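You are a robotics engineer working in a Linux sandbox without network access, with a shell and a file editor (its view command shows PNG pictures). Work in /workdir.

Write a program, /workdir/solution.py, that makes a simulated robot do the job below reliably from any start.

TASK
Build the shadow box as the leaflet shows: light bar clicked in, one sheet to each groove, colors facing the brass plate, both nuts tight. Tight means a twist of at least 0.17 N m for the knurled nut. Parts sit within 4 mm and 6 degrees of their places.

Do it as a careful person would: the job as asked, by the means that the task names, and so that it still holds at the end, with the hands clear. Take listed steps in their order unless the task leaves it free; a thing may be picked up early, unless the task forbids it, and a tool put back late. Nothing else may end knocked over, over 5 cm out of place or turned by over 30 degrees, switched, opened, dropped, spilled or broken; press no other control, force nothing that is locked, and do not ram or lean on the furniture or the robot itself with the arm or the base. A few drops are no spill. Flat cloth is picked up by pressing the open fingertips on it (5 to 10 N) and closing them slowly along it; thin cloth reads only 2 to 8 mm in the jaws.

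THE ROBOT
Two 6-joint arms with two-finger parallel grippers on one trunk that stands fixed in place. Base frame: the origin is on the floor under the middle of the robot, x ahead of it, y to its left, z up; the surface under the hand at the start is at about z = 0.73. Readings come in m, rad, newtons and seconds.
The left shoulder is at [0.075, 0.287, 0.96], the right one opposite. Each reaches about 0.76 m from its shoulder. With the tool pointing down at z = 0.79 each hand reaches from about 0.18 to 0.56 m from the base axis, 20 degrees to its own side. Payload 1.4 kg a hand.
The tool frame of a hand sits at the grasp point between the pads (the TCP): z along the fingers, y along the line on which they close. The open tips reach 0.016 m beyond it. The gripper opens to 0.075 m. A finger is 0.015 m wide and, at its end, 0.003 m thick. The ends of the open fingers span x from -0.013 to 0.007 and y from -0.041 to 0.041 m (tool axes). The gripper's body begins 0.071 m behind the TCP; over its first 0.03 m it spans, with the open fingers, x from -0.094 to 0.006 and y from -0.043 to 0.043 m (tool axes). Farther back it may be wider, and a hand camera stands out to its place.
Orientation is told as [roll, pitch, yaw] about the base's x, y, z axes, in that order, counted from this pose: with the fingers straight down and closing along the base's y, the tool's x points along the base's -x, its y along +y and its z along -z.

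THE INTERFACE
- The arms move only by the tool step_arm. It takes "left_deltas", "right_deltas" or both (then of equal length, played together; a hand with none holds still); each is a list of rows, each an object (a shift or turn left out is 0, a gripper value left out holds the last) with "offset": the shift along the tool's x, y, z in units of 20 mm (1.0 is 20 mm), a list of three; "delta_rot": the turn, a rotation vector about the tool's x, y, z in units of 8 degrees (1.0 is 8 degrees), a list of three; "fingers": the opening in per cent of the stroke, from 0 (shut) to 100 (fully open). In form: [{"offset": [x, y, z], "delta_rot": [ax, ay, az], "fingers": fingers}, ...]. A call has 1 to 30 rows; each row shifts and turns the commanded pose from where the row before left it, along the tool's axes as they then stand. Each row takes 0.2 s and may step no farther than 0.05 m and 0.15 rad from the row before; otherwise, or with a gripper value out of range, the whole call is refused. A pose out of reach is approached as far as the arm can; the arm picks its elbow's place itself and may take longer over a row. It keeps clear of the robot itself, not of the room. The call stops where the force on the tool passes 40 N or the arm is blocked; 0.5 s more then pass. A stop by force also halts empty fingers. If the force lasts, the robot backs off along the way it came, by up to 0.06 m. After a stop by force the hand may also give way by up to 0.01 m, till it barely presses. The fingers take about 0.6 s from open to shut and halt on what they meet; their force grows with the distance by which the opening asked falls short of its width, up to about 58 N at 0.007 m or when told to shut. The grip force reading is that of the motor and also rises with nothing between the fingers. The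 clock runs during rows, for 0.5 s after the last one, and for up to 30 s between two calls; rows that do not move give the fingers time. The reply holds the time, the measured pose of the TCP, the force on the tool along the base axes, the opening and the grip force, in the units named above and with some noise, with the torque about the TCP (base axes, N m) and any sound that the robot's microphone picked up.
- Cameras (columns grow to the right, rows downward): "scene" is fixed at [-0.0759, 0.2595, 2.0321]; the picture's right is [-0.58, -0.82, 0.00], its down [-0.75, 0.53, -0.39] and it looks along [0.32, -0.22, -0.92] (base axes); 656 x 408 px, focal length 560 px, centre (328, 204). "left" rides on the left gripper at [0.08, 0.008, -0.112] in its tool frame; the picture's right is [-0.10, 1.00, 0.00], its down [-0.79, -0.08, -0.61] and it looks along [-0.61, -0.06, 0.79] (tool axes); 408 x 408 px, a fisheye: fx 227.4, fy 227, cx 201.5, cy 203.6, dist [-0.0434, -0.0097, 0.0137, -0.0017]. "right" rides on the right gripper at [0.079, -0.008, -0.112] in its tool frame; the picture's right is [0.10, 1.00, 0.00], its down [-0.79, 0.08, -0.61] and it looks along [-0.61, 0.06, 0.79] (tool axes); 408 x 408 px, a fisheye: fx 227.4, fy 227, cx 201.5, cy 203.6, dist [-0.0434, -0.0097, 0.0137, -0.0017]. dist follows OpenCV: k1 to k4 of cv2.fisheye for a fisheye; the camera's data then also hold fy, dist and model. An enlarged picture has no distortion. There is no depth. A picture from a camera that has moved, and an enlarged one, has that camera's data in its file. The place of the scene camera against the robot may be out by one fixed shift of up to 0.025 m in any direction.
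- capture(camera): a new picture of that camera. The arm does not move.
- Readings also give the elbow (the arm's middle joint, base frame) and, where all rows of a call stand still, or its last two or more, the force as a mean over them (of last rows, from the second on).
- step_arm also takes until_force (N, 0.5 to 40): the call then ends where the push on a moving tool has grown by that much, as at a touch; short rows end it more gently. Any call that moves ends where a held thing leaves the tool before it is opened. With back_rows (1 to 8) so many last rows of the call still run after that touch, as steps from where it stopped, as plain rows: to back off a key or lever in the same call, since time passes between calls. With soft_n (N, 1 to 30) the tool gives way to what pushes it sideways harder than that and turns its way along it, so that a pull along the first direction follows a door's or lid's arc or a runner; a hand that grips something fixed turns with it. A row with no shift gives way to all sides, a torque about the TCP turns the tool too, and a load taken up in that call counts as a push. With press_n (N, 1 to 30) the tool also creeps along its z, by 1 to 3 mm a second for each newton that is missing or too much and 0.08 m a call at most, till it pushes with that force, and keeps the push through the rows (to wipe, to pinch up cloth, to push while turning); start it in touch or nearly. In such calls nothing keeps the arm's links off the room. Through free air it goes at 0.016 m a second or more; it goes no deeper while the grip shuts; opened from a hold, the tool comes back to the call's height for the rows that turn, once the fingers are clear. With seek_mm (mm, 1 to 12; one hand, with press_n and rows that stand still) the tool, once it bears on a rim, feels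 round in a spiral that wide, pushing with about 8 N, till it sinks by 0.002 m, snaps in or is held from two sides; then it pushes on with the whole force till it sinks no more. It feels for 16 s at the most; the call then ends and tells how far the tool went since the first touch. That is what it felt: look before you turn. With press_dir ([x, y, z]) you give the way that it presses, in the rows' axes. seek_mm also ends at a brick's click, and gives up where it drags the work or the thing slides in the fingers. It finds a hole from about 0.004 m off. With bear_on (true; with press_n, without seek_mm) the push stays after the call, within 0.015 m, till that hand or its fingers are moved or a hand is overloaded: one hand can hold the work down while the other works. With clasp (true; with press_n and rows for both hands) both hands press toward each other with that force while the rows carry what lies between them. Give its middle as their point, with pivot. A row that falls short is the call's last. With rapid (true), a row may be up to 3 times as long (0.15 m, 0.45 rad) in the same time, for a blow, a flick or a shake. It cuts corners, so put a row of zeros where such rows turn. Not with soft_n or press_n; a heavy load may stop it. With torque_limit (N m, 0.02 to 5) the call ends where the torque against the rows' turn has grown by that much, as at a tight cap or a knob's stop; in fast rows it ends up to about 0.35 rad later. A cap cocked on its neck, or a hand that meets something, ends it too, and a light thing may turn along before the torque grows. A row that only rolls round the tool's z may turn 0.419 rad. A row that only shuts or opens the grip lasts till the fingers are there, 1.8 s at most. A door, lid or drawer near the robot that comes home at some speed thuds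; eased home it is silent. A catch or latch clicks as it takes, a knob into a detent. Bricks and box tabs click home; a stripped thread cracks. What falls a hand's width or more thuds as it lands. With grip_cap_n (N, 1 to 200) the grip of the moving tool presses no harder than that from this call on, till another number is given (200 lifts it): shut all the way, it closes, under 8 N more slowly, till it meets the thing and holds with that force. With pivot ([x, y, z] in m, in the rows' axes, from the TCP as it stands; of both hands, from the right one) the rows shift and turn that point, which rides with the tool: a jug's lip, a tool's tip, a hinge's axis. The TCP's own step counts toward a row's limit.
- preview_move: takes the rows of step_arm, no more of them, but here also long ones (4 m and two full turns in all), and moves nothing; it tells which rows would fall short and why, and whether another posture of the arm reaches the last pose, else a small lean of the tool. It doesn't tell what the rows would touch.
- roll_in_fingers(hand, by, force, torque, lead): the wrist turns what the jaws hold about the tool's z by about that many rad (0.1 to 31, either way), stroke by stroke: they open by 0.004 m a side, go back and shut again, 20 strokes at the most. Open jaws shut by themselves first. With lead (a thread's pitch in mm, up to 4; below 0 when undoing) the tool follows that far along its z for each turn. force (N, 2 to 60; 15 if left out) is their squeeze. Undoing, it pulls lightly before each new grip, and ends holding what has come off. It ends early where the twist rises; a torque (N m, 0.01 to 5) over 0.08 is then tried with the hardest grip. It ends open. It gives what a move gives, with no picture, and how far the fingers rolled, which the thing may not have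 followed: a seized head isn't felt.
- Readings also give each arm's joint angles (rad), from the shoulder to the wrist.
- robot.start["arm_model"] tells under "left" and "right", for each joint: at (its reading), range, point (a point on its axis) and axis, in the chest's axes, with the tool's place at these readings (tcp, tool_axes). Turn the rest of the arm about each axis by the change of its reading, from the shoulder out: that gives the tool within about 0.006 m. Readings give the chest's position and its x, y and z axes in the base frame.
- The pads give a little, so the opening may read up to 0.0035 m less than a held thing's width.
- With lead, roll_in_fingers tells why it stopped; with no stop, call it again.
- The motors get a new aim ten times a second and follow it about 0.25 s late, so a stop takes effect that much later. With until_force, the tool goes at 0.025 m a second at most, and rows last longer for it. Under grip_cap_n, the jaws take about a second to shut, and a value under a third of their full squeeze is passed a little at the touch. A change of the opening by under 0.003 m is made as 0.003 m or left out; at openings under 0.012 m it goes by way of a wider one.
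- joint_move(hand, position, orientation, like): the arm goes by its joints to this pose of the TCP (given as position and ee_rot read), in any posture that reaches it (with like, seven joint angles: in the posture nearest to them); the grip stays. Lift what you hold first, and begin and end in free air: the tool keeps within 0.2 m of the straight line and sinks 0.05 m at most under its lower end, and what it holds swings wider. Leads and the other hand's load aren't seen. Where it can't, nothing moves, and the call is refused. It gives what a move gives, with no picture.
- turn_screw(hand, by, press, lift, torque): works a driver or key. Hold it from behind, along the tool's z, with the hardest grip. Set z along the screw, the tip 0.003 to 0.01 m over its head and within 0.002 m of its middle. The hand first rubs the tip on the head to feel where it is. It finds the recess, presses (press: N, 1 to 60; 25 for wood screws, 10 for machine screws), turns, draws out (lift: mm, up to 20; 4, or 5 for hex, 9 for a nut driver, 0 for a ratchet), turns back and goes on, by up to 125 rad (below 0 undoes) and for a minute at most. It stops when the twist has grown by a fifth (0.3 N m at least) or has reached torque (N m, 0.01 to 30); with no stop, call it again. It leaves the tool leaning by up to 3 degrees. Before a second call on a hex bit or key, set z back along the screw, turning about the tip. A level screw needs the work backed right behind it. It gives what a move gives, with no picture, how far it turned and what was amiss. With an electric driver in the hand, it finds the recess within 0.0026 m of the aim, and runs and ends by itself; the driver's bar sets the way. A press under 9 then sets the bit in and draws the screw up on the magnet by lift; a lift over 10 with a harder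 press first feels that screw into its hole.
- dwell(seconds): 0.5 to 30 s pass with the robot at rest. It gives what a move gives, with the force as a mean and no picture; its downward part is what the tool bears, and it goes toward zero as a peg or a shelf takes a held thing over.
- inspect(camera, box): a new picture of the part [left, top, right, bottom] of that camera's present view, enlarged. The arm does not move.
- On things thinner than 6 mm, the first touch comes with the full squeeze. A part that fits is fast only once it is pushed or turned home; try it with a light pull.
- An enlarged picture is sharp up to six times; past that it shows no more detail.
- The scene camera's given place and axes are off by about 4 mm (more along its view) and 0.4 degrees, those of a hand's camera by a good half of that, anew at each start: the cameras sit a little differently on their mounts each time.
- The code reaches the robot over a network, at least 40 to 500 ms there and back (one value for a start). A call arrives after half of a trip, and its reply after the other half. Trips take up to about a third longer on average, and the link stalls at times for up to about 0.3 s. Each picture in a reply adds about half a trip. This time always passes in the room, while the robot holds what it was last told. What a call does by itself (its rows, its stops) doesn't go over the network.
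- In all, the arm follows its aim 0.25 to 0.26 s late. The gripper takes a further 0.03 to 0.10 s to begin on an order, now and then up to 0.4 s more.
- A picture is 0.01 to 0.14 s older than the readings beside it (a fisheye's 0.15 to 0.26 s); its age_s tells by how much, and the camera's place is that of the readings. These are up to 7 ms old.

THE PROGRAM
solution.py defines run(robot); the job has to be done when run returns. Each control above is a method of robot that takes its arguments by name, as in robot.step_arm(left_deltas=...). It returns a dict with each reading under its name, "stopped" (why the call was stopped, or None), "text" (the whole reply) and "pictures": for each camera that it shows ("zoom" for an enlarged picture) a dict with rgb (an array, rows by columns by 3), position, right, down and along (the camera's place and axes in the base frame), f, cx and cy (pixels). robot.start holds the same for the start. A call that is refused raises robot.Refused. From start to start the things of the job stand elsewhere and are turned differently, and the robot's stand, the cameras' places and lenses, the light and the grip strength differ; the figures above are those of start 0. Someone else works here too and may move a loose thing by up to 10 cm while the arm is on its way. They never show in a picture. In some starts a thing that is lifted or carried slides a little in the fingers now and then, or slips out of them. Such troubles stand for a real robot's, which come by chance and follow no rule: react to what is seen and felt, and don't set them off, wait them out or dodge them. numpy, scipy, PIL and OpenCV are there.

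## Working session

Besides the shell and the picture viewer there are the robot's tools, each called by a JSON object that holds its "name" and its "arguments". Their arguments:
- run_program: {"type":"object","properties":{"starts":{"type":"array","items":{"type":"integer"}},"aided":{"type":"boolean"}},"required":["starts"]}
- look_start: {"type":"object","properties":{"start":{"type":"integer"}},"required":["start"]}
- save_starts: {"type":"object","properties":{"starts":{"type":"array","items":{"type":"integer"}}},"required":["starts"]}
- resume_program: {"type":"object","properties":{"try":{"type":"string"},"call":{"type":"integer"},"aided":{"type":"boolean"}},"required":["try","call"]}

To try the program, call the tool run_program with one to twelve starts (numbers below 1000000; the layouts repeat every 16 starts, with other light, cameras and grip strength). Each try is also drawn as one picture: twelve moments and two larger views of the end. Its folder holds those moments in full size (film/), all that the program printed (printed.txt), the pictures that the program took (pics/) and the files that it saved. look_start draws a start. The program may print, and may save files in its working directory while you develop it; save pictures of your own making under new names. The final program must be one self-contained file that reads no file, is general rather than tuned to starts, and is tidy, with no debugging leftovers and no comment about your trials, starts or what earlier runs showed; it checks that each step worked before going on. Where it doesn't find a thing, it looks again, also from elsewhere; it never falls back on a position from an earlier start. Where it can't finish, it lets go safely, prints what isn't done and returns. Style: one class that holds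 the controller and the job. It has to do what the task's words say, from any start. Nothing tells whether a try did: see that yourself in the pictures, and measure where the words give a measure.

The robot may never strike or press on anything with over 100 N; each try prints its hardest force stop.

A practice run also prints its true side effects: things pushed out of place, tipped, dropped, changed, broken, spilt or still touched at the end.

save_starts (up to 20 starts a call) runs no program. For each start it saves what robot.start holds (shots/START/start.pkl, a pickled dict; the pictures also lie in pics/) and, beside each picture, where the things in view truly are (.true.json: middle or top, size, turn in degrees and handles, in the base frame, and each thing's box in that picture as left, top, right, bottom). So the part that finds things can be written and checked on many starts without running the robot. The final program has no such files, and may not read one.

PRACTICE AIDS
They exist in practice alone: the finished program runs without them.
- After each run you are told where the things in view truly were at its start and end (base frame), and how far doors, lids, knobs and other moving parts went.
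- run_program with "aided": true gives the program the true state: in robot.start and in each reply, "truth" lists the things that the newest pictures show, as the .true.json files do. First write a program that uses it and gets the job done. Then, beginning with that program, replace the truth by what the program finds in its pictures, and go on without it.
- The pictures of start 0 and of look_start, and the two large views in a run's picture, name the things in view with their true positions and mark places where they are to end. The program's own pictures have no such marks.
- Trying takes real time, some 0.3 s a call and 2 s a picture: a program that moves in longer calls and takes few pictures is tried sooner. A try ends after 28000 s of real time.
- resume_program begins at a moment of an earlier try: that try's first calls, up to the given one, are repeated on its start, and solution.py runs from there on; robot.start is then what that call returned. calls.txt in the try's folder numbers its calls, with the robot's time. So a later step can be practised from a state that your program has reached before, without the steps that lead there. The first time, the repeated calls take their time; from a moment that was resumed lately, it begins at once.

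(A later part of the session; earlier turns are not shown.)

```bash
cd /workdir && cat src/e_motion.py src/f_plan.py
```

```text
    # ------------------------------------------------------------ moving

    def joints_for(self, hand, pose):
        """The readings at which the tool truly stands at this pose."""
        errors, base = self.arms[hand].errors, frame(shoulder(hand))
        plain = base @ inverse(base @ nudge(errors[BASE])) @ pose @ inverse(nudge(errors[REST]))
        joints = solve(hand, plain) - errors[ZERO]
        return joints - errors[SAG] * gravity_torques(*chain(hand, joints))

    def reaches(self, hand, pose, room):
        return joint_room(self.joints_for(hand, pose)) > room

    def rows_to(self, hand, aim):
        arm = self.arms[hand]
        step = twist_of(inverse(arm.aim) @ aim)
        count = int(max(np.linalg.norm(step[:3]) / 0.049, np.linalg.norm(step[3:]) / 0.148)) + 1
        arm.aim = aim
        return [{"offset": list(turn(-step[3:] * k / count) @ step[:3] / count / 0.02),
                 "delta_rot": list(step[3:] / count / (8 * DEG))} for k in range(count)]

    def play(self, hand, path, free=True, push=0 * Z, **limits):
        """Passes through joint readings, one a row, leading the soft joints by what they lag."""
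        arm, rows = self.arms[hand], []
        start = arm.joints
        pushes = np.linspace(arm.push, push, min(len(path), 3) + 1)[1:]
        if free:
            arm.wish, arm.way = start, np.zeros(6)
        for count, joints in enumerate([*path, path[-1]]):
            arm.way, arm.wish = (arm.way + (joints - arm.wish) / 0.002).clip(-1, 1), joints
            arm.push = pushes[min(count, len(pushes) - 1)]
            give = screws(hand, joints)[:3].T @ arm.push / STIFFNESS
            aim = joints + lag_terms(hand, joints, arm.way, arm.anchor) @ arm.lag + give
            rows += self.rows_to(hand, chain(hand, aim.clip(JOINT_LOW - 0.05, JOINT_HIGH - 0.005))[2])
        for k in range(0, len(rows), 30):
            self.note(self.robot.step_arm(**{hand + "_deltas": rows[k:k + 30]}, **limits))
            if self.reply["stopped"] or "out of reach" in self.reply["text"]:
                self.lose_aim(hand)
                raise Setback(f"the {hand} arm has stopped: {self.reply['stopped'] or 'out of reach'}")
        if free:
            self.learn_lag(hand, np.linalg.norm(arm.joints - start))

    def lose_aim(self, hand):
        """The robot has cut a move short, and aims the arm at about where it stands."""
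        arm = self.arms[hand]
        self.stand(arm)
        self.unlearn(hand, OFFSET, 0.0, LAG_SPREAD[OFFSET] * np.repeat([2, 4], 3))
        if not self.reply["stopped"]:
            lag = lag_terms(hand, arm.joints, arm.way, arm.anchor) @ arm.lag
            arm.aim = chain(hand, arm.joints + lag)[2]

    @staticmethod
    def stand(arm):
        arm.aim, arm.anchor, arm.wish = arm.read, arm.read[:3, 3], arm.joints
        arm.way, arm.push = np.zeros(6), np.zeros(3)

    def unlearn(self, hand, terms, value, doubt):
        arm, terms = self.arms[hand], np.arange(len(LAG_SPREAD))[terms]
        arm.lag[terms] = value
        arm.trust[terms] = arm.trust[:, terms] = 0
        arm.trust[terms, terms] = doubt ** 2

    def learn_lag(self, hand, way_gone):
        """Each joint that has just slid shows how far it lags."""
        arm = self.arms[hand]
        moved = np.eye(len(arm.lag))
        moved[OFFSET, OFFSET] = adjoint(frame(arm.anchor - arm.read[:3, 3]))
        arm.lag, arm.trust, arm.anchor = moved @ arm.lag, moved @ arm.trust @ moved.T, arm.read[:3, 3]
        slid = abs(arm.way) == 1
        terms = lag_terms(hand, arm.joints, arm.way, arm.anchor)[slid]
        surprise = (solve(hand, arm.aim) - arm.joints)[slid] - terms @ arm.lag
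        scatter = terms[:, OFFSET] * AIM_SCATTER
        arm.trust += np.diag(LAG_DRIFT ** 2) * (0.2 + min(way_gone / 0.3, 2))
        expected = terms @ arm.trust @ terms.T + scatter @ scatter.T + np.eye(slid.sum()) * 0.0012 ** 2
        expected *= max(1, surprise @ np.linalg.solve(expected, surprise) / 15)
        gain = np.linalg.solve(expected, terms @ arm.trust).T
        arm.lag += gain @ surprise
        arm.trust -= gain @ terms @ arm.trust

    def glide(self, hand, *poses, pace=0.012, free=True, **options):
        """Moves the tool along straight lines; in contact it goes on from where it was told to be."""
        arm, path = self.arms[hand], []
        last = self.true_tool(hand, arm.joints if free else arm.wish)[0]
        for pose in poses:
            step = twist_of(inverse(last) @ pose)
            length = max(np.linalg.norm(step[:3]), 0.25 * np.linalg.norm(step[3:]), 1e-6)
            shares = np.linspace(0, 1, int(length / pace) + 2)[1:]
            if free and pose is poses[-1]:
                easing = 1 - np.array([6, 3, 1.2, 0.3]) * MM / length
                shares = np.union1d(shares, easing[easing > 1 - shares[0]])
            path += [self.joints_for(hand, between(last, pose, share)) for share in shares]
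            last = pose
        self.play(hand, path, free, **options)

    def swing(self, hand, *postures, pace=0.1):
        """Moves by the joints, starting and ending each leg gently."""
        path = [self.arms[hand].joints]
        for goal in postures:
            count = int(np.linalg.norm(goal - path[-1]) / pace) + 3
            speeds = np.minimum(np.minimum(np.arange(count) + 1, count - np.arange(count)), 3)
            path += list(path[-1] + np.outer(np.cumsum(speeds) / speeds.sum(), goal - path[-1]))
        self.play(hand, path[1:])

    def grip(self, hand, gap, **options):
        rows = [{"fingers": float(np.clip(gap / 0.075 * 100, 0, 100))}]
        self.note(self.robot.step_arm(**{hand + "_deltas": rows}, **options))
        return self.arms[hand].gap

    # ------------------------------------------------------------ keeping clear

    def things(self):
        """The shapes of both hands and of all parts."""
        forms = {hand: hand_shape(round(arm.gap / MM)) for hand, arm in self.arms.items()}
        forms.update({name: part.form for name, part in self.parts.items()
                      if not self.missing & {name, part.parent}})
        return forms

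    def load(self, bearer):
        """The parts that a hand or a part is known to bear."""
        return [name for name, part in self.parts.items()
                if part.parent == bearer and name not in self.missing]

    def gauge(self, hand, gap=None, ignore=(), laden=True):
        """A function that tells how much room the arm has, beyond its doubt, at some readings."""
        other, load = OTHER[hand], self.load(hand)
        links = arm_points(other, self.arms[other].joints)
        unseen = [[(0, -2, 0), (2, 2, TABLE + 0.18)]] * bool(self.missing & set(BASES))
        fixed = np.array([*self.furniture.values(), *unseen, *zip(links - 0.05, links + 0.05)])
        world = [(np.eye(4), fixed)]
        for name, form in self.things().items():
            if name not in (hand, *load, *ignore):
                world.append((inverse(self.where(name)), form.boxes + np.c_[both(0.02 * (name == other))].T))
        body = [hand_shape(round((self.arms[hand].gap if gap is None else gap) / MM)).skin]
        body += [carry(self.parts[name].pose, self.parts[name].form.skin) for name in load if laden]
        body = np.vstack(body)
        margins = np.r_[0.5 * MM + 0.04 * np.linalg.norm(body - TIP, axis=1), np.full(len(links), 0.045)]

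        def clearance(joints):
            points = np.vstack([carry(self.true_tool(hand, joints)[0], body), arm_points(hand, joints)])
            upper_arm = np.linspace(shoulder(hand) - 0.04 * Z, chain(hand, joints)[0][2], 6)
            least = min(0.03, cdist(points[:len(body):5], upper_arm).min() - 0.06)
            for back, boxes in world:
                own = carry(back, points)
                near = outside(own, boxes[:, 0].min(0), boxes[:, 1].max(0)) < margins + least
                if near.any():
                    gaps = outside(own[near, None], boxes[:, 0], boxes[:, 1]).min(1)
                    least = min(least, (gaps - margins[near]).min())
            return least
        return clearance

    def best_pose(self, hand, options, gap=None, ignore=(), spare=0.0):
        """Of options (cost, poses to be reached), the number of the one with the most room."""
        clearance = self.gauge(hand, gap, ignore, laden=False)
        postures = [[self.joints_for(hand, pose) for pose in poses] for _, poses in options]
        costs = [cost + strain(joints) for (cost, _), joints in zip(options, postures)]
        best, least = None, np.inf
        for number in np.argsort(costs):
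            cost = costs[number]
            for joints in postures[number]:
                if cost < least:
                    cost += np.exp((spare - clearance(joints)) / (2 * MM))
            if cost < least:
                best, least = number, cost
        return best, least

    def route(self, hand, goal):
        """Postures that lead to the goal through free air, from a lazily checked road map."""
        start, clearance = self.arms[hand].joints, self.gauge(hand)
        ends = [(chain(hand, joints)[2], clearance(joints)) for joints in (start, goal)]

        def free(joints):
            tool = chain(hand, joints)[2]
            needs = [room + 0.15 * np.linalg.norm(tool[:3, 3] - pose[:3, 3]) for pose, room in ends]
            return clearance(joints) > min(12 * MM, *needs) - 1.5 * MM

        nodes, checked = [start, goal], {}
        for count in (0, 20, 60, 200):
            for share in self.rng.uniform(-0.4, 1.4, count).clip(0, 1):
                pose = chain(hand, start + share * (goal - start))[2]
                pose[:3, 3] += Z * self.rng.uniform(0, 0.16) + self.rng.normal(size=3) * self.rng.uniform(0, 0.08)
                joints = solve(hand, pose).clip(JOINT_LOW + 0.05, JOINT_HIGH - 0.05)
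                if free(joints):
                    nodes.append(joints)
            lengths = np.linalg.norm(np.array(nodes)[:, None] - nodes, axis=2) + 0.05
            for _ in range(3 * count + 1):
                for (a, b), passable in checked.items():
                    lengths[a, b] *= passable
                before = dijkstra(lengths, indices=1, return_predecessors=True)[1]
                if before[0] < 0:
                    break
                way = [0]
                while way[-1] != 1:
                    way.append(before[way[-1]])
                for a, b in zip(way, way[1:]):
                    if (a, b) not in checked:
                        steps = np.linspace(nodes[a], nodes[b], int(lengths[a, b] / 0.035) + 2)
                        checked[a, b] = checked[b, a] = all(map(free, self.rng.permutation(steps)))
                    if not checked[a, b]:
                        break
                else:
                    return [nodes[k] for k in way[1:]]
        raise Setback(f"the {hand} arm finds no free way")

    def come_clear(self, hand):
        """Draws a hand that is in among things straight up, as far as it needs and reaches."""
        clearance, start = self.gauge(hand), self.where(hand)
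        for height in np.arange(0, 0.16, 0.01):
            joints = self.joints_for(hand, lifted(start, height))
            if clearance(joints) > 0 or joint_room(joints) < 0.05:
                break
        if height > 0:
            self.glide(hand, lifted(start, height))

    def travel(self, hand, pose):
        goal = self.joints_for(hand, pose).clip(JOINT_LOW + 0.02, JOINT_HIGH - 0.02)
        if self.gauge(hand)(goal) < -0.02:
            raise Setback(f"something is in the {hand} arm's way")
        if abs(goal - self.arms[hand].joints).max() > 0.03:
            self.come_clear(hand)
            self.swing(hand, *self.route(hand, goal))

    def park(self, hand):
        side = HANDS[hand]
        self.travel(hand, frame((0.21, 0.44 * side, 1.02), pointing(40 * DEG * side, 10 * DEG)))

    def park_both(self):
        for hand in HANDS:
            self.park(hand)

    def watch(self, hand, points, yaws):
        """Sets a free hand's camera to see some points, facing one of these ways if it can."""
        arm, options = self.arms[hand], []
        self.grip(hand, 0.075)
        for (rank, yaw), tilt, distance in product(enumerate(yaws), (0, 15, 30, 45), (0.23, 0.29, 0.36)):
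            target = arm.mount[:3, 3] + distance * turn(-Y * 22 * DEG) @ Z
            pose = frame(points.mean(0), pointing(yaw * DEG, tilt * DEG)) @ frame(-target)
            if self.reaches(hand, pose, 0):
                eye = carry(pose, arm.mount[:3, 3])
                hidden = np.mean(behind_trunk(points, eye) | ~self.in_sight(points, eye, hand))
                options.append((5 * hidden + 0.1 * rank + 4 * distance - tilt / 100, [pose]))
        for _ in range(min(4, len(options))):
            number, cost = self.best_pose(hand, options, spare=0.015)
            with suppress(Setback):
                if cost < 8:
                    self.travel(hand, options.pop(number)[1][0])
                    return True
        return False
```

```bash
cd /workdir && cat src/g_find.py
```

```text
    # ------------------------------------------------------------ finding

    def likely_poses(self, picture, form, rest, middle, reach):
        """Poses of a resting shape within reach of a point that suit a picture, best first."""
        step, back = 1.5 * MM, inverse(self.camera(picture["hand"])[0])
        marks, courses, spots, halo = template(form, rest)
        span, rim = int(reach / step), int(np.linalg.norm(marks, axis=1).max() / step) + 8
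        grid = (np.moveaxis(np.indices([2 * (span + rim) + 1] * 2), 0, -1) - span - rim) * step

        @lru_cache(maxsize=None)
        def layers(height):
            points = np.dstack([grid, np.full(grid.shape[:2], height * MM)]) + middle
            pixels = project(picture, carry(back, points))
            view, shown = pick(picture["smooth"], pixels), in_picture(picture, pixels, 4)
            colour = likeness(view, form.colour) if form.colour else 0
            return [layer * shown for layer in (*edge_fields(view), colour)]

        def mean(points, yaw, kinds=repeat(8)):
            cells = np.round(points @ turn(Z * yaw)[:2].T / step).astype(int) + rim
            return sum(layers(round(z / MM))[kind][i:i + 2 * span:2, j:j + 2 * span:2] / len(points)
                       for (i, j), z, kind in zip(cells, points[:, 2], kinds))

        yaws = np.arange(0, 360, 4) * DEG
        scores = np.array([mean(marks, yaw, np.round((courses + yaw) / np.pi * 8).astype(int) % 8)
                           + mean(spots, yaw) - 0.6 * np.max([mean(side, yaw) for side in halo], 0)
                           for yaw in yaws])
        while True:
            k, i, j = np.unravel_index(scores.argmax(), scores.shape)
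            yield spot(*middle + np.array([2 * i - span, 2 * j - span, 0]) * step, yaws[k]) @ rest
            alike = abs(np.sin(yaws - yaws[k])) * rim * step < 0.04
            scores[alike, max(i - 5, 0):i + 6, max(j - 5, 0):j + 6] = -1

    def suppose(self, hand, name, pose):
        """Enters a part where a hand's camera shows it, so that it shares that camera's error."""
        doubt = spread(12 if self.parts[name].form is BAR else 4, 4, 0.3, yaw=2.5)
        self.put(name, pose, spread(7, 7, 6, 5, 5, 5) if name in self.strayed else doubt)
        camera, slopes = self.camera(hand)
        ray, flow = (pose - camera)[:3, 3], adjoint(frame(-pose[:3, 3])) @ slopes
        mixing, index = np.eye(len(self.covariance)), self.parts[name].index
        own = mixing[index:index + 6]
        own += np.vstack([flow[:3] - np.outer(ray / ray[2], flow[2]), np.outer(Z, flow[5])])
        own[:] = adjoint(frame(rotation=pose[:3, :3].T)) @ own
        self.covariance = mixing @ self.covariance @ mixing.T

    def either_way(self, hand, name, pose):
        """The better fit of a part to a close-up: at this pose, or turned half round.

        A sheet's outline is the same either way, so it is taken to face the robot as before.
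        """
        self.suppose(hand, name, pose)
        points = self.outline(name, 0.02)
        picture, middle, fits = self.photo(hand, points), frame((points.min(0) + points.max(0)) / 2), []
        for way in (0, np.pi):
            self.suppose(hand, name, middle @ spot(yaw=way) @ inverse(middle) @ pose)
            if name not in SHEETS or self.where(name)[1, 0] < 0:
                fits.append(self.match(picture, self.woodwork(name)))
        return max(fits, key=lambda fit: fit.evidence)

    def woodwork(self, base, *but):
        """A part with the wooden parts that it bears."""
        return [base] + [name for name in self.load(base)
                         if self.parts[name].form.colour == WALNUT and name not in but]

    def ground(self, name, point):
        """The height of the broad top that a part would stand on at a point, and whose it is."""
        tops = [(TABLE, None)]
        for other, form in self.things().items():
            if name not in BASES and other != name and other in (*BASES, "lid"):
                pose, (low, high) = self.where(other), form.boxes[0]
                if outside(carry(inverse(pose), point)[:2], low[:2], high[:2]) < 0:
                    tops.append((pose[2, 3] + high[2], other))
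        return max(tops, key=lambda top: top[0])

    def taken(self, points, *but):
        """Tells for each point if some other thing is there."""
        return np.any([outside(carry(inverse(self.where(name)), points), *box) < 3 * MM
                       for name, form in self.things().items() if name not in but
                       for box in form.boxes], axis=0)

    def pick_out(self, hand, name, last, reach):
        """Searches a hand's view for a part about its last pose; returns the best fit."""
        form, middle = self.parts[name].form, np.r_[last[:2, 3], self.ground(name, last[:3, 3])[0]]
        picture = self.photo(hand, None if name in BASES else middle + reach * COMPASS)
        guesses = zip(*[self.likely_poses(picture, form, rest, middle, reach) for rest in form.rests])
        settled, fits = lifted(last, middle[2] - carry(last, form.corners)[:, 2].min()), []
        leaning = [lifted(settled, 0.017) @ spin(form.along * angle * DEG)
                   for angle in (-33, 33, -55, 55) if form in (SIDE, SHEET)]
        for poses in islice(linked([[settled, *leaning]], guesses), 9):
            for pose in poses:
                centre = carry(pose, form.boxes[0].mean(0))
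                rise = self.ground(name, centre)[0] - middle[2]
                if name in BASES or not self.taken(centre + rise * Z, name):
                    fits.append(self.either_way(hand, name, lifted(pose, rise)))
            if any(fit.likeness > SURE for fit in fits):
                break
        return max(fits, key=lambda fit: fit.likeness, default=None)

    def hover(self, hand, point, yaw=90, back=0.03):
        """Holds a hand's camera high over a point, as near as the arm gets."""
        self.park(OTHER[hand])
        self.grip(hand, 0)
        for share, height, tilt in product(np.linspace(0, 0.6, 16), (1.0, 0.96), (-8, 2)):
            axes = pointing(-yaw * DEG * HANDS[hand], tilt * DEG)
            place = np.maximum(point + back * axes[:, 0], (0.25, -1, height))
            pose = frame(place + share * (shoulder(hand) + 0.2 * X - place) * (1, 1, 0), axes)
            if self.reaches(hand, pose, 0.1):
                return self.travel(hand, pose)
        raise Setback(f"the {hand} arm does not reach there")

    def find(self, hand, name):
        """Looks down on a part's last place from several sides, ever more widely."""
        last, pose, parent = self.where(name), self.parts[name].pose, self.parts[name].parent
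        for yaw, back, reach in ((90, 0.03, 0.16), (40, 0.03, 0.18), (90, 0.11, 0.26), (0, 0.05, 0.26)):
            with suppress(Setback):
                self.hover(hand, last[:3, 3], yaw, back)
            self.missing.discard(name)
            fit = self.pick_out(hand, name, last, reach)
            if fit and fit.likeness > LIKELY:
                self.adopt(fit)
                bearer = self.ground(name, self.outline(name).mean(0))[1]
                if bearer in TRAYS.values():
                    tilt = 2 if name in self.strayed else 0.02
                    self.attach(name, bearer, spread(1.5, 1.5, 0.3 + tilt, tilt, tilt, 1))
                self.toppled -= {name}
                self.toppled |= {name} if self.where(name)[2, 2] < 0.97 else set()
                return
            self.put(name, pose, spread(), parent)
            self.missing.add(name)
        raise Setback(f"the {name} is not to be found")

    def find_front(self, hand, name):
        """Looks at a long side of a part, which shows which way it faces."""
        pose, form = self.where(name), self.parts[name].form
        along, (low, high) = pose[:3, :3] @ form.along, form.boxes[0]
        across, yaw = np.cross(Z, along) @ pose[:3, :3], np.arctan2(along[1], along[0]) / DEG
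        spots = [(low + high) / 2 + (high - low) * (a * form.along + b * across)
                 for a in (-0.2, 0, 0.2) for b in both(0.52)]
        if not self.watch(hand, carry(pose, spots), np.c_[fan(yaw - 90, 60), fan(yaw + 90, 60)].ravel()):
            raise Setback(f"the front of the {name} is not to be seen", name)
        self.adopt(self.either_way(hand, name, pose))

    def find_trays(self):
        for hand, tray in TRAYS.items():
            if tray in self.missing:
                self.find(hand, tray)
                for name in LOOSE:
                    if name in self.missing and self.parts[name].parent == tray:
                        with suppress(Setback):
                            self.find(hand, name)

    def nearer_hand(self, name):
        """The hand that is nearer to a part, a free one first."""
        y = self.where(name)[1, 3]
        return min(HANDS, key=lambda hand: len(self.load(hand)) - HANDS[hand] * y)

    def find_plinth(self):
        if "plinth" in self.missing:
            hand = self.nearer_hand("plinth")
            self.find(hand, "plinth")
            self.find_front(hand, "plinth")
            self.park(hand)

    def calibrate(self, hand):
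        """Shows a hand the plinth from two sides, which tells how its arm errs."""
        views = 0
        for yaw in (90, 20, 55, 0):
            self.hover(hand, self.where("plinth")[:3, 3], yaw)
            fits = [self.match(self.photo(hand, self.outline("plinth", margin)), ["plinth"])
                    for margin in (0.05, 0.03, 0.01)]
            fit = max(fits, key=lambda fit: fit.likeness)
            if fit.likeness > LIKELY:
                self.adopt(fit)
            views += self.look(hand, "plinth")
            if views == 2:
                return
        raise Setback(f"the {hand} camera does not see the plinth", "plinth")

    def survey(self):
        """Finds all things, first the plinth, whose clear edges show best how the arms err."""
        for hand in HANDS:
            self.sight_fingers(hand)
            self.park(hand)
        self.find("right", "plinth")
        self.calibrate("right")
        self.calibrate("left")
        self.find_trays()
        x, y, _ = self.middle = np.mean([self.where(tray)[:3, 3] for tray in TRAYS.values()], 0)
        self.furniture["leaflet"] = [(x + 0.225, y - 0.3, 0), (x + 0.5, y + 0.3, 1.0)]
        self.park_both()
        self.find_front(self.nearer_hand("plinth"), "plinth")

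    def begin(self, name, hand=None):
        """Finds what is missing of the things that a step needs, and parks the other hand."""
        self.find_trays()
        self.find_plinth()
        if name in self.missing:
            self.find(self.nearer_hand(name), name)
        if hand:
            self.park(OTHER[hand])

    def sort_sheets(self, hand):
        """Tells the sheets in a tray apart by their colours."""
        names, misfits = RACKED[hand], []
        self.watch(hand, np.vstack([carry(self.where(name), SHEET_BORDER) for name in names]), fan(0, 45))
        for name in names:
            picture = self.photo(hand, self.outline(name))
            self.see(picture, name)
            camera, points = self.camera(hand)[0], carry(self.where(name), SHEET_BORDER)
            pixels = project(picture, carry(inverse(camera), points))
            shown = self.in_sight(points, camera[:3, 3]) & in_picture(picture, pixels)
            colours = pick(picture["smooth"], pixels[None])[0]
            misfits.append([-likeness(colours, SHEETS[other])[shown].sum() for other in names])
        order = linear_sum_assignment(misfits)[1]
        self.parts.update(zip([names[k] for k in order], [self.parts[name] for name in names]))
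```

```bash
cd /workdir && cat src/h_hold.py src/i_seat.py
```

```text
    # ------------------------------------------------------------ taking hold

    def holds(self, hand, name):
        """Tells if the fingers' gap is the part's width, whichever way it is held."""
        form = self.parts[name].form
        closing = self.where(hand)[:3, 1] @ self.where(name)[:3, :3]
        width = np.ptp(form.corners[:, 2]) if abs(closing[2]) > 0.9 else form.width
        return max(width - 3.5 * MM, 0.6 * MM) < self.arms[hand].gap < width + 2 * MM

    def take_hold(self, hand, name, grasp, gap, way=Z):
        """Brings the open fingers round a part from one of its sides, looking twice; shuts them."""
        way = self.where(name)[:3, :3] @ way
        strays = [(name, spread(7, 7, 7, 4, 4, 4))] * (name in self.strayed)
        self.grip(hand, gap)
        self.travel(hand, frame(0.035 * way) @ self.where(name) @ grasp)
        for height, doubt in ((0.022, 4), (0, 1)):
            self.loosen(name, spread(doubt, doubt, doubt / 4, yaw=doubt / 2))
            if not self.look(hand, name, strays=strays):
                raise Setback(f"the {name} is not where it was", name)
            self.glide(hand, frame(height * way) @ self.where(name) @ grasp, pace=0.008)
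        self.grip(hand, 0)
        if not self.holds(hand, name):
            self.grip(hand, gap)
            raise Setback(f"the fingers have missed the {name}", name)

    def take_over(self, hand, name, grasp):
        """Enters a part as held: the pads have centred and squared it."""
        askew = twist_of(inverse(self.where(hand)) @ self.where(name) @ grasp)
        self.put(name, nudge(askew * (1, 0, 1, 0, 1, 0)) @ inverse(grasp), spread(), hand)
        self.loosen(name, spread(1, 0.3, 1, 0.5, 1.5, 1))
        self.unlearn(hand, WEIGHT, 0.0, 1.0)
        self.arms[hand].origin = self.where(hand)
        self.relax(hand)

    def attach(self, name, parent, doubt):
        self.put(name, inverse(self.where(parent)) @ self.where(name), doubt, parent)

    def relax(self, hand):
        """Takes the strain out of an arm that has been held back."""
        self.play(hand, [self.arms[hand].joints])

    def rise(self, hand, height):
        """Goes up as far as the arm reaches, and takes a load out from under the robot's shelf."""
        outward = [SHELF_FRONT + 0.035 - self.outline(name)[:, 0].min() for name in self.load(hand)]
        poses = [spot(max([0, *outward]), 0, h) @ self.where(hand)
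                 for h in np.arange(height, 0.015, -0.01)]
        self.glide(hand, next((pose for pose in poses if self.reaches(hand, pose, 0.04)), poses[-1]))

    def take(self, name, hand, plans, gap, height, makeshift=()):
        """Picks a part up, with the given hand if it may; returns the hand and the part's place.

        For either hand, plans lists the (cost, grasp, place) to choose from.
        """
        self.begin(name)
        if name in self.toppled:
            self.set_right(name, plans, gap, height, makeshift)
        part, here, plinth = self.parts[name], self.where(name), self.where("plinth")
        held = part.parent in HANDS
        hand = part.parent if held else hand if part.parent == "plinth" else self.nearer_hand(name)
        self.park(OTHER[hand])
        plans = plans(hand)
        if held:
            plans = [(cost + 5 * np.linalg.norm(twist_of(part.pose @ grasp)[3:]), inverse(part.pose),
                      place) for cost, grasp, place in plans]
        options = [(cost - 0.1 * here[:3, 0] @ (plinth @ place)[:3, 0],
                    [pose @ grasp for pose in (here, lifted(here, 0.035), plinth @ place,
                                               lifted(plinth @ place, height))][2 * held:])
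                   for cost, grasp, place in plans]
        _, grasp, place = plans[self.best_pose(hand, options, gap - 6 * MM, [name])[0]]
        if not held:
            self.take_hold(hand, name, grasp, gap)
            self.take_over(hand, name, grasp)
            if height:
                self.rise(hand, height)
        return hand, place

    # ------------------------------------------------------------ righting what has toppled

    def set_right(self, name, plans, gap, height, makeshift):
        """Gets a toppled part into a proper grasp, if need be by way of a makeshift one."""
        plinth, proper = self.where("plinth"), {}
        for hand in HANDS:
            proper[hand] = [(cost + strain([self.joints_for(hand, lifted(plinth @ place, h) @ grasp)
                                            for h in (0, height)]), grasp)
                            for cost, grasp, place in plans(hand)]
        if self.parts[name].parent not in HANDS:
            self.take_up(name, proper, makeshift, max(gap + 4 * MM, 28 * MM * (name not in SHEETS)))
        if name in self.toppled:
            self.pass_on(name, proper, gap)

    def take_up(self, name, proper, makeshift, gap):
        """Picks a toppled part up with whichever hand and grasp get round it."""
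        self.find_front(self.nearer_hand(name), name)
        self.park_both()
        here, choices = self.where(name), []
        jaws = TIP - 2 * MM * Z + np.outer(np.linspace(-0.5, 0.5, 7) * gap, Y)
        for hand in HANDS:
            plans = [(cost + abs(lean) / 20, grasp, grasp @ about_tips(X * lean * DEG))
                     for cost, grasp in proper[hand] + [(1.5, grasp) for grasp in makeshift]
                     for lean in ([0] if name in LOOSE else (0, -15, 15, -30, 30))]
            pinched = self.taken(np.array([carry(here @ plan[2], jaws) for plan in plans]), name)
            options = [(cost + 10 * other.any(), [here @ pose, here @ pose @ spot(z=-0.035)])
                       for (cost, _, pose), other in zip(plans, pinched)]
            number, cost = self.best_pose(hand, options, gap - 4 * MM, [name])
            choices.append((cost, hand, *plans[number][1:]))
        cost, hand, grasp, pose = min(choices, key=lambda choice: choice[0])
        if cost > 20:
            raise Setback(f"the fingers do not get round the {name}", name)
        self.take_hold(hand, name, pose, gap, -pose[:3, 2])
        self.take_over(hand, name, grasp)
        if any(grasp is other for _, other in proper[hand]):
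            self.toppled.remove(name)
        self.rise(hand, 0.1)

    def meet(self, giver, name, grasp):
        """Holds a part out so that the other hand has room to take it by a grasp."""
        taker, hold, options = OTHER[giver], self.parts[name].pose, []
        centre = carry(hold, self.parts[name].form.corners.mean(0))
        for axes in Rotation.random(2000, self.rng).as_matrix():
            tool = frame((0.36, 0, 1.02), axes) @ frame(-centre)
            other = tool @ hold @ grasp
            inward = HANDS[giver] * (tool - other)[1, 2] + (tool + other)[2, 2]
            if inward < 0:
                postures = [self.joints_for(taker, other @ spot(z=z)) for z in (0, -0.035)]
                arms = arm_points(giver, self.joints_for(giver, tool)), arm_points(taker, postures[0])
                crowding = np.exp((0.17 - cdist(*arms).min()) / 0.015)
                options.append((inward / 2 + strain(postures) ** 0.5 + crowding,
                                [tool, tool @ spot(z=-0.04)]))
        self.park(taker)
        self.travel(giver, options[self.best_pose(giver, options)[0]][1][0])

    def pass_on(self, name, proper, gap):
        """Hands a part over to the other hand, which takes it by one of its proper grasps."""
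        giver, hold = self.parts[name].parent, self.parts[name].pose
        taker, hands = OTHER[giver], (self.things()[giver], hand_shape(round(gap / MM)))
        costs = [cost + np.exp(1 - room_between(*hands, hold @ grasp) / (5 * MM))
                 for cost, grasp in proper[taker]]
        grasp = proper[taker][np.argmin(costs)][1]
        self.meet(giver, name, grasp)
        self.take_hold(taker, name, grasp, gap)
        self.take_over(taker, name, grasp)
        self.toppled.remove(name)
        self.grip(giver, self.arms[giver].gap + 0.014)
        self.glide(giver, self.where(giver) @ spot(z=-0.04))
        self.park_both()

    # ------------------------------------------------------------ sliding things over the table

    def haul(self, hand, poses):
        """Moves against friction in short legs, each led by the level force that the last took."""
        arm, last = self.arms[hand], self.where(hand)
        for pose in [*poses, poses[-1]]:
            count = int(np.linalg.norm((pose - last)[:3, 3]) / 0.022) + 1
            for k in range(count):
                give = (screws(hand, arm.joints) / STIFFNESS).T
                load = np.linalg.lstsq(give, arm.wish - arm.joints, rcond=1e-3)[0]
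                lead = (give @ (load * (1, 1, 0, 1, 1, 1))).clip(-0.15, 0.15)
                goal = self.joints_for(hand, lifted(between(last, pose, (k + 1) / count), MM))
                self.play(hand, np.linspace(arm.wish, goal + 0.8 * lead, 4)[1:], free=False)
            last = pose

    def drag(self, hand, name, grasp, poses):
        """Pinches a wall of a thing and slides the thing through these poses."""
        gap = self.parts[name].form.width + 5.5 * MM
        self.take_hold(hand, name, grasp, gap)
        self.attach(name, hand, spread(1, 1, 1, 1, 1, 1))
        try:
            self.haul(hand, [pose @ grasp for pose in poses])
        finally:
            pose = self.where(name)
            self.put(name, spot(*pose[:2, 3], TABLE, heading(pose)), spread(5, 5, yaw=4))
            self.relax(hand)
            self.grip(hand, gap)
        self.rise(hand, 0.035)
        if not self.look(hand, name):
            raise Setback(f"the {name} has not come along", name)

    def face_plinth(self):
        """Turns the plinth's brass plate to the robot, where both hands reach all of it."""
        x, y, _ = self.middle
        goal = spot(max(0.28, x - 0.135), y - np.clip(y, -0.02, 0.02), TABLE, -np.pi / 2)
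        for _ in range(5):
            self.find_plinth()
            pose = self.where("plinth")
            angle = wrap(heading(goal) - heading(pose))
            if abs(angle) < 6 * DEG and np.linalg.norm((pose - goal)[:3, 3]) < 0.015:
                return
            plans = []
            for hand in HANDS:
                ways = []
                for side, midway, share in product(both(1), (0.33, 0.36, 0.39, 0.42), (1, 0.5)):
                    grasp = pinch((-20 * side, 50.8, 20.7), np.pi / 2 * (1 - side))
                    poses = [spot(max(midway, x - 0.12), y, TABLE, heading(pose) + share * angle * k)
                             for k in np.linspace(0, 1, 9)] + [goal] * (share == 1)
                    ways.append((1 - share + abs(midway - pose[0, 3]), grasp, poses))
                options = [(cost, [lifted(p @ grasp, 0.01) for p in (lifted(pose, 0.025), pose, *poses)])
                           for cost, grasp, poses in ways]
                number, cost = self.best_pose(hand, options, 0.028, ["plinth"])
                plans.append((cost, hand, *ways[number][1:]))
            _, hand, grasp, poses = min(plans, key=lambda plan: plan[0])
            self.park(OTHER[hand])
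            self.drag(hand, "plinth", grasp, poses)
        raise Setback("the plinth does not turn", "plinth")

    def slide_tray(self, hand, distance):
        """Slides a hand's tray away from the robot by its rim, or toward it."""
        name = TRAYS[hand]
        self.begin(name, hand)
        start = self.where(name)
        goal = spot(distance) @ start
        grasps = [pinch((x, y, 5.5), yaw) for x in (0, -30, 30, -56, 56, -90, 90) for y in both(158.1)
                  for yaw in (0, np.pi)]
        options = [(abs(grasp[0, 3]) * 10 + 0.3 * (carry(start, grasp[:3, 3] * distance)[0] < start[0, 3])
                    + strain([self.joints_for(hand, goal @ grasp)]),
                    [start @ grasp, lifted(start @ grasp, 0.035)]) for grasp in grasps]
        grasp = grasps[self.best_pose(hand, options, 9 * MM, [name])[0]]
        try:
            self.drag(hand, name, grasp, [goal])
        finally:
            self.slid[hand] += (self.where(name) - start)[0, 3]

    def fetch_tray(self, hand, nearest):
        """Brings a tray to where its hand reaches the racks."""
        x = self.where(TRAYS[hand])[0, 3]
        if not nearest - 0.012 < x < 0.425:
            self.slide_tray(hand, np.clip(x, nearest, 0.41) - x)

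    def return_trays(self):
        for hand in HANDS:
            while abs(self.slid[hand]) > 0.03:
                self.slide_tray(hand, -self.slid[hand])
        self.park_both()

    # ------------------------------------------------------------ setting in

    def foot(self, name):
        corners = self.parts[name].form.corners
        return corners[corners[:, 2] < MM]

    def off_place(self, name, place):
        """How far a part's foot is beside and above its place on the plinth."""
        foot = self.foot(name)
        shifts = carry(inverse(self.where("plinth") @ place) @ self.where(name), foot) - foot
        return np.linalg.norm(shifts[:, :2], axis=1).max(), shifts[:, 2].mean()

    def over(self, name, place, height=0.0):
        """The tool's pose that holds a part over its place on the plinth."""
        return lifted(self.where("plinth") @ place, height) @ inverse(self.parts[name].pose)

    def sight(self, name, stray, views=2):
        """Measures a part against the plinth; of two cameras, the first has the better view."""
        self.loosen("plinth", spread(1, 1, yaw=0.5))
        middle = carry(self.where(name), self.foot(name)).mean(0)
        about = np.vstack([self.outline(name), middle + 0.06 * np.vstack([COMPASS, Z, -Z])])
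        strays, seen = [(name, stray), ("plinth", spread(6, 6, yaw=3))], 0
        for camera in self.cameras * 2:
            if seen < min(views, len(self.cameras)):
                seen += self.look(camera, name, *self.woodwork("plinth", name), about=about,
                                  strays=strays * (camera == self.cameras[0]))
        if not seen:
            raise Setback(f"the {name} is not seen over its place", name, "plinth")

    def sight_load(self, name):
        if not self.holds(self.parts[name].parent, name):
            raise Setback(f"the {name} has slipped from the fingers", name)
        self.loosen(name, spread(0.5, 0.2, 0.5, 0.4, 0.7, 0.3))
        self.sight(name, spread(7, 0.2, 5, 0.5, 4, 3))

    def post_cameras(self, hand, name, place, yaws):
        """Lets the other hand watch a part's foot at a place, if it can face one of the yaws."""
        foot = carry(self.where("plinth") @ place, self.foot(name))
        spots = np.vstack(np.linspace(foot, foot.mean(0), 4)[:3])
        watching = len(yaws) and self.watch(OTHER[hand], spots, yaws)
        self.cameras = [OTHER[hand], hand] if watching else [hand]

    def bring(self, hand, name, place, rim, yaws=()):
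        """Carries a part over its place, and measures it there."""
        poses = [self.over(name, place, rim + height * MM) for height in (35, 30, 25, 20, 15)]
        self.travel(hand, next((p for p in poses if self.reaches(hand, p, 0.06)), poses[-1]))
        self.post_cameras(hand, name, lifted(place, rim + 8 * MM), yaws)
        self.sight_load(name)

    def dab(self, hand, name, place, rim, toe):
        """Tries a part on an opening; a toe goes in first and is drawn to its end of the slot."""
        def tipped(angle, inset, depth):
            tilt = frame(toe - inset * MM * unit(toe)) @ spin(np.cross(Z, unit(toe)) * angle * DEG)
            return lifted(place, rim - depth * MM) @ tilt @ frame(-toe)

        self.glide(hand, self.over(name, tipped(2, 1.5, -3)))
        if self.off_place(name, tipped(2, 1.5, -3))[0] < 1.8 * MM:
            moves = (2, 1.5, 3), (2, -1.5, 3.5), (1, -1.5, 4), (0, 0, 7)
            self.glide(hand, *[self.over(name, tipped(*move)) for move in moves], pace=2 * MM,
                       free=False)
        return self.off_place(name, place)[1] < max(rim - 4.5 * MM, 2.5 * MM)

    def sink(self, hand, name, place, height):
        """Lowers a part to a height over its place, and tells if it has got there."""
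        self.glide(hand, self.over(name, place, height), pace=6 * MM, free=False)
        return self.off_place(name, place)[1] < height + 5 * MM

    def enter(self, hand, name, place, rim, toe=0 * Z, stages=()):
        """Works a part into an opening, whose rim it meets at this height, and on down by stages."""
        for attempt in range(24):
            if attempt % 3 == 0:
                self.glide(hand, self.over(name, place, rim + 8 * MM))
                self.sight_load(name)
            if self.dab(hand, name, place, rim, toe * (-1) ** (attempt // 6)):
                if all(self.sink(hand, name, place, height * MM) for height in stages):
                    return
        raise Setback(f"the {name} does not go in")

    def press(self, hand, name, place, force):
        """Pushes a part down on its place and returns how high above it the part stays."""
        self.sink(hand, name, place, 0)
        self.play(hand, [self.arms[hand].wish] * 3, free=False, push=-force * Z)
        return self.off_place(name, place)[1]

    def stir(self, hand, name, place):
        """Lowers a part, and leads it round ever more widely while it is caught on a ledge."""
        home = self.over(name, place, -1.5 * MM)
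        for radius in (0, 3, 6, 9, 12):
            circle = [spot(x * MM, y * MM) @ home for x, y, _ in ring(0, 0, 0, radius, 8) if radius]
            self.glide(hand, *circle, home, pace=6 * MM, free=False)
            if self.off_place(name, place)[1] < 2.5 * MM:
                break

    def confirm(self, name, place, aside, height):
        beside, above = self.off_place(name, place)
        if beside > aside or above > height:
            raise Setback(f"the {name} is not in its place")

    def let_go(self, hand, name, place, gap, doubt):
        self.relax(hand)
        self.put(name, place, doubt, "plinth")
        self.grip(hand, gap)
        self.unlearn(hand, WEIGHT, 0.0, 0.3)
        self.rise(hand, 0.04)

    def leave(self, hand, name, place, gap, doubt):
        """Lets go of a part that is home, and sees that it stays there."""
        self.let_go(hand, name, place, gap, doubt)
        self.sight(name, spread(3, 3, 5, 1, 2, 1), views=1)
        self.confirm(name, place, 4 * MM, 2.5 * MM)
        self.put(name, place, doubt, "plinth")
        self.park(OTHER[hand])

    def set_down(self, hand, name, place, gap):
        """Stands a part where the other hand reaches it."""
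        self.bring(hand, name, place, 0)
        self.glide(hand, self.over(name, place, 5 * MM))
        self.glide(hand, self.over(name, place, -4 * MM), pace=2 * MM, free=False)
        self.let_go(hand, name, place, gap, spread(2, 2, yaw=2))
        self.park(hand)
```

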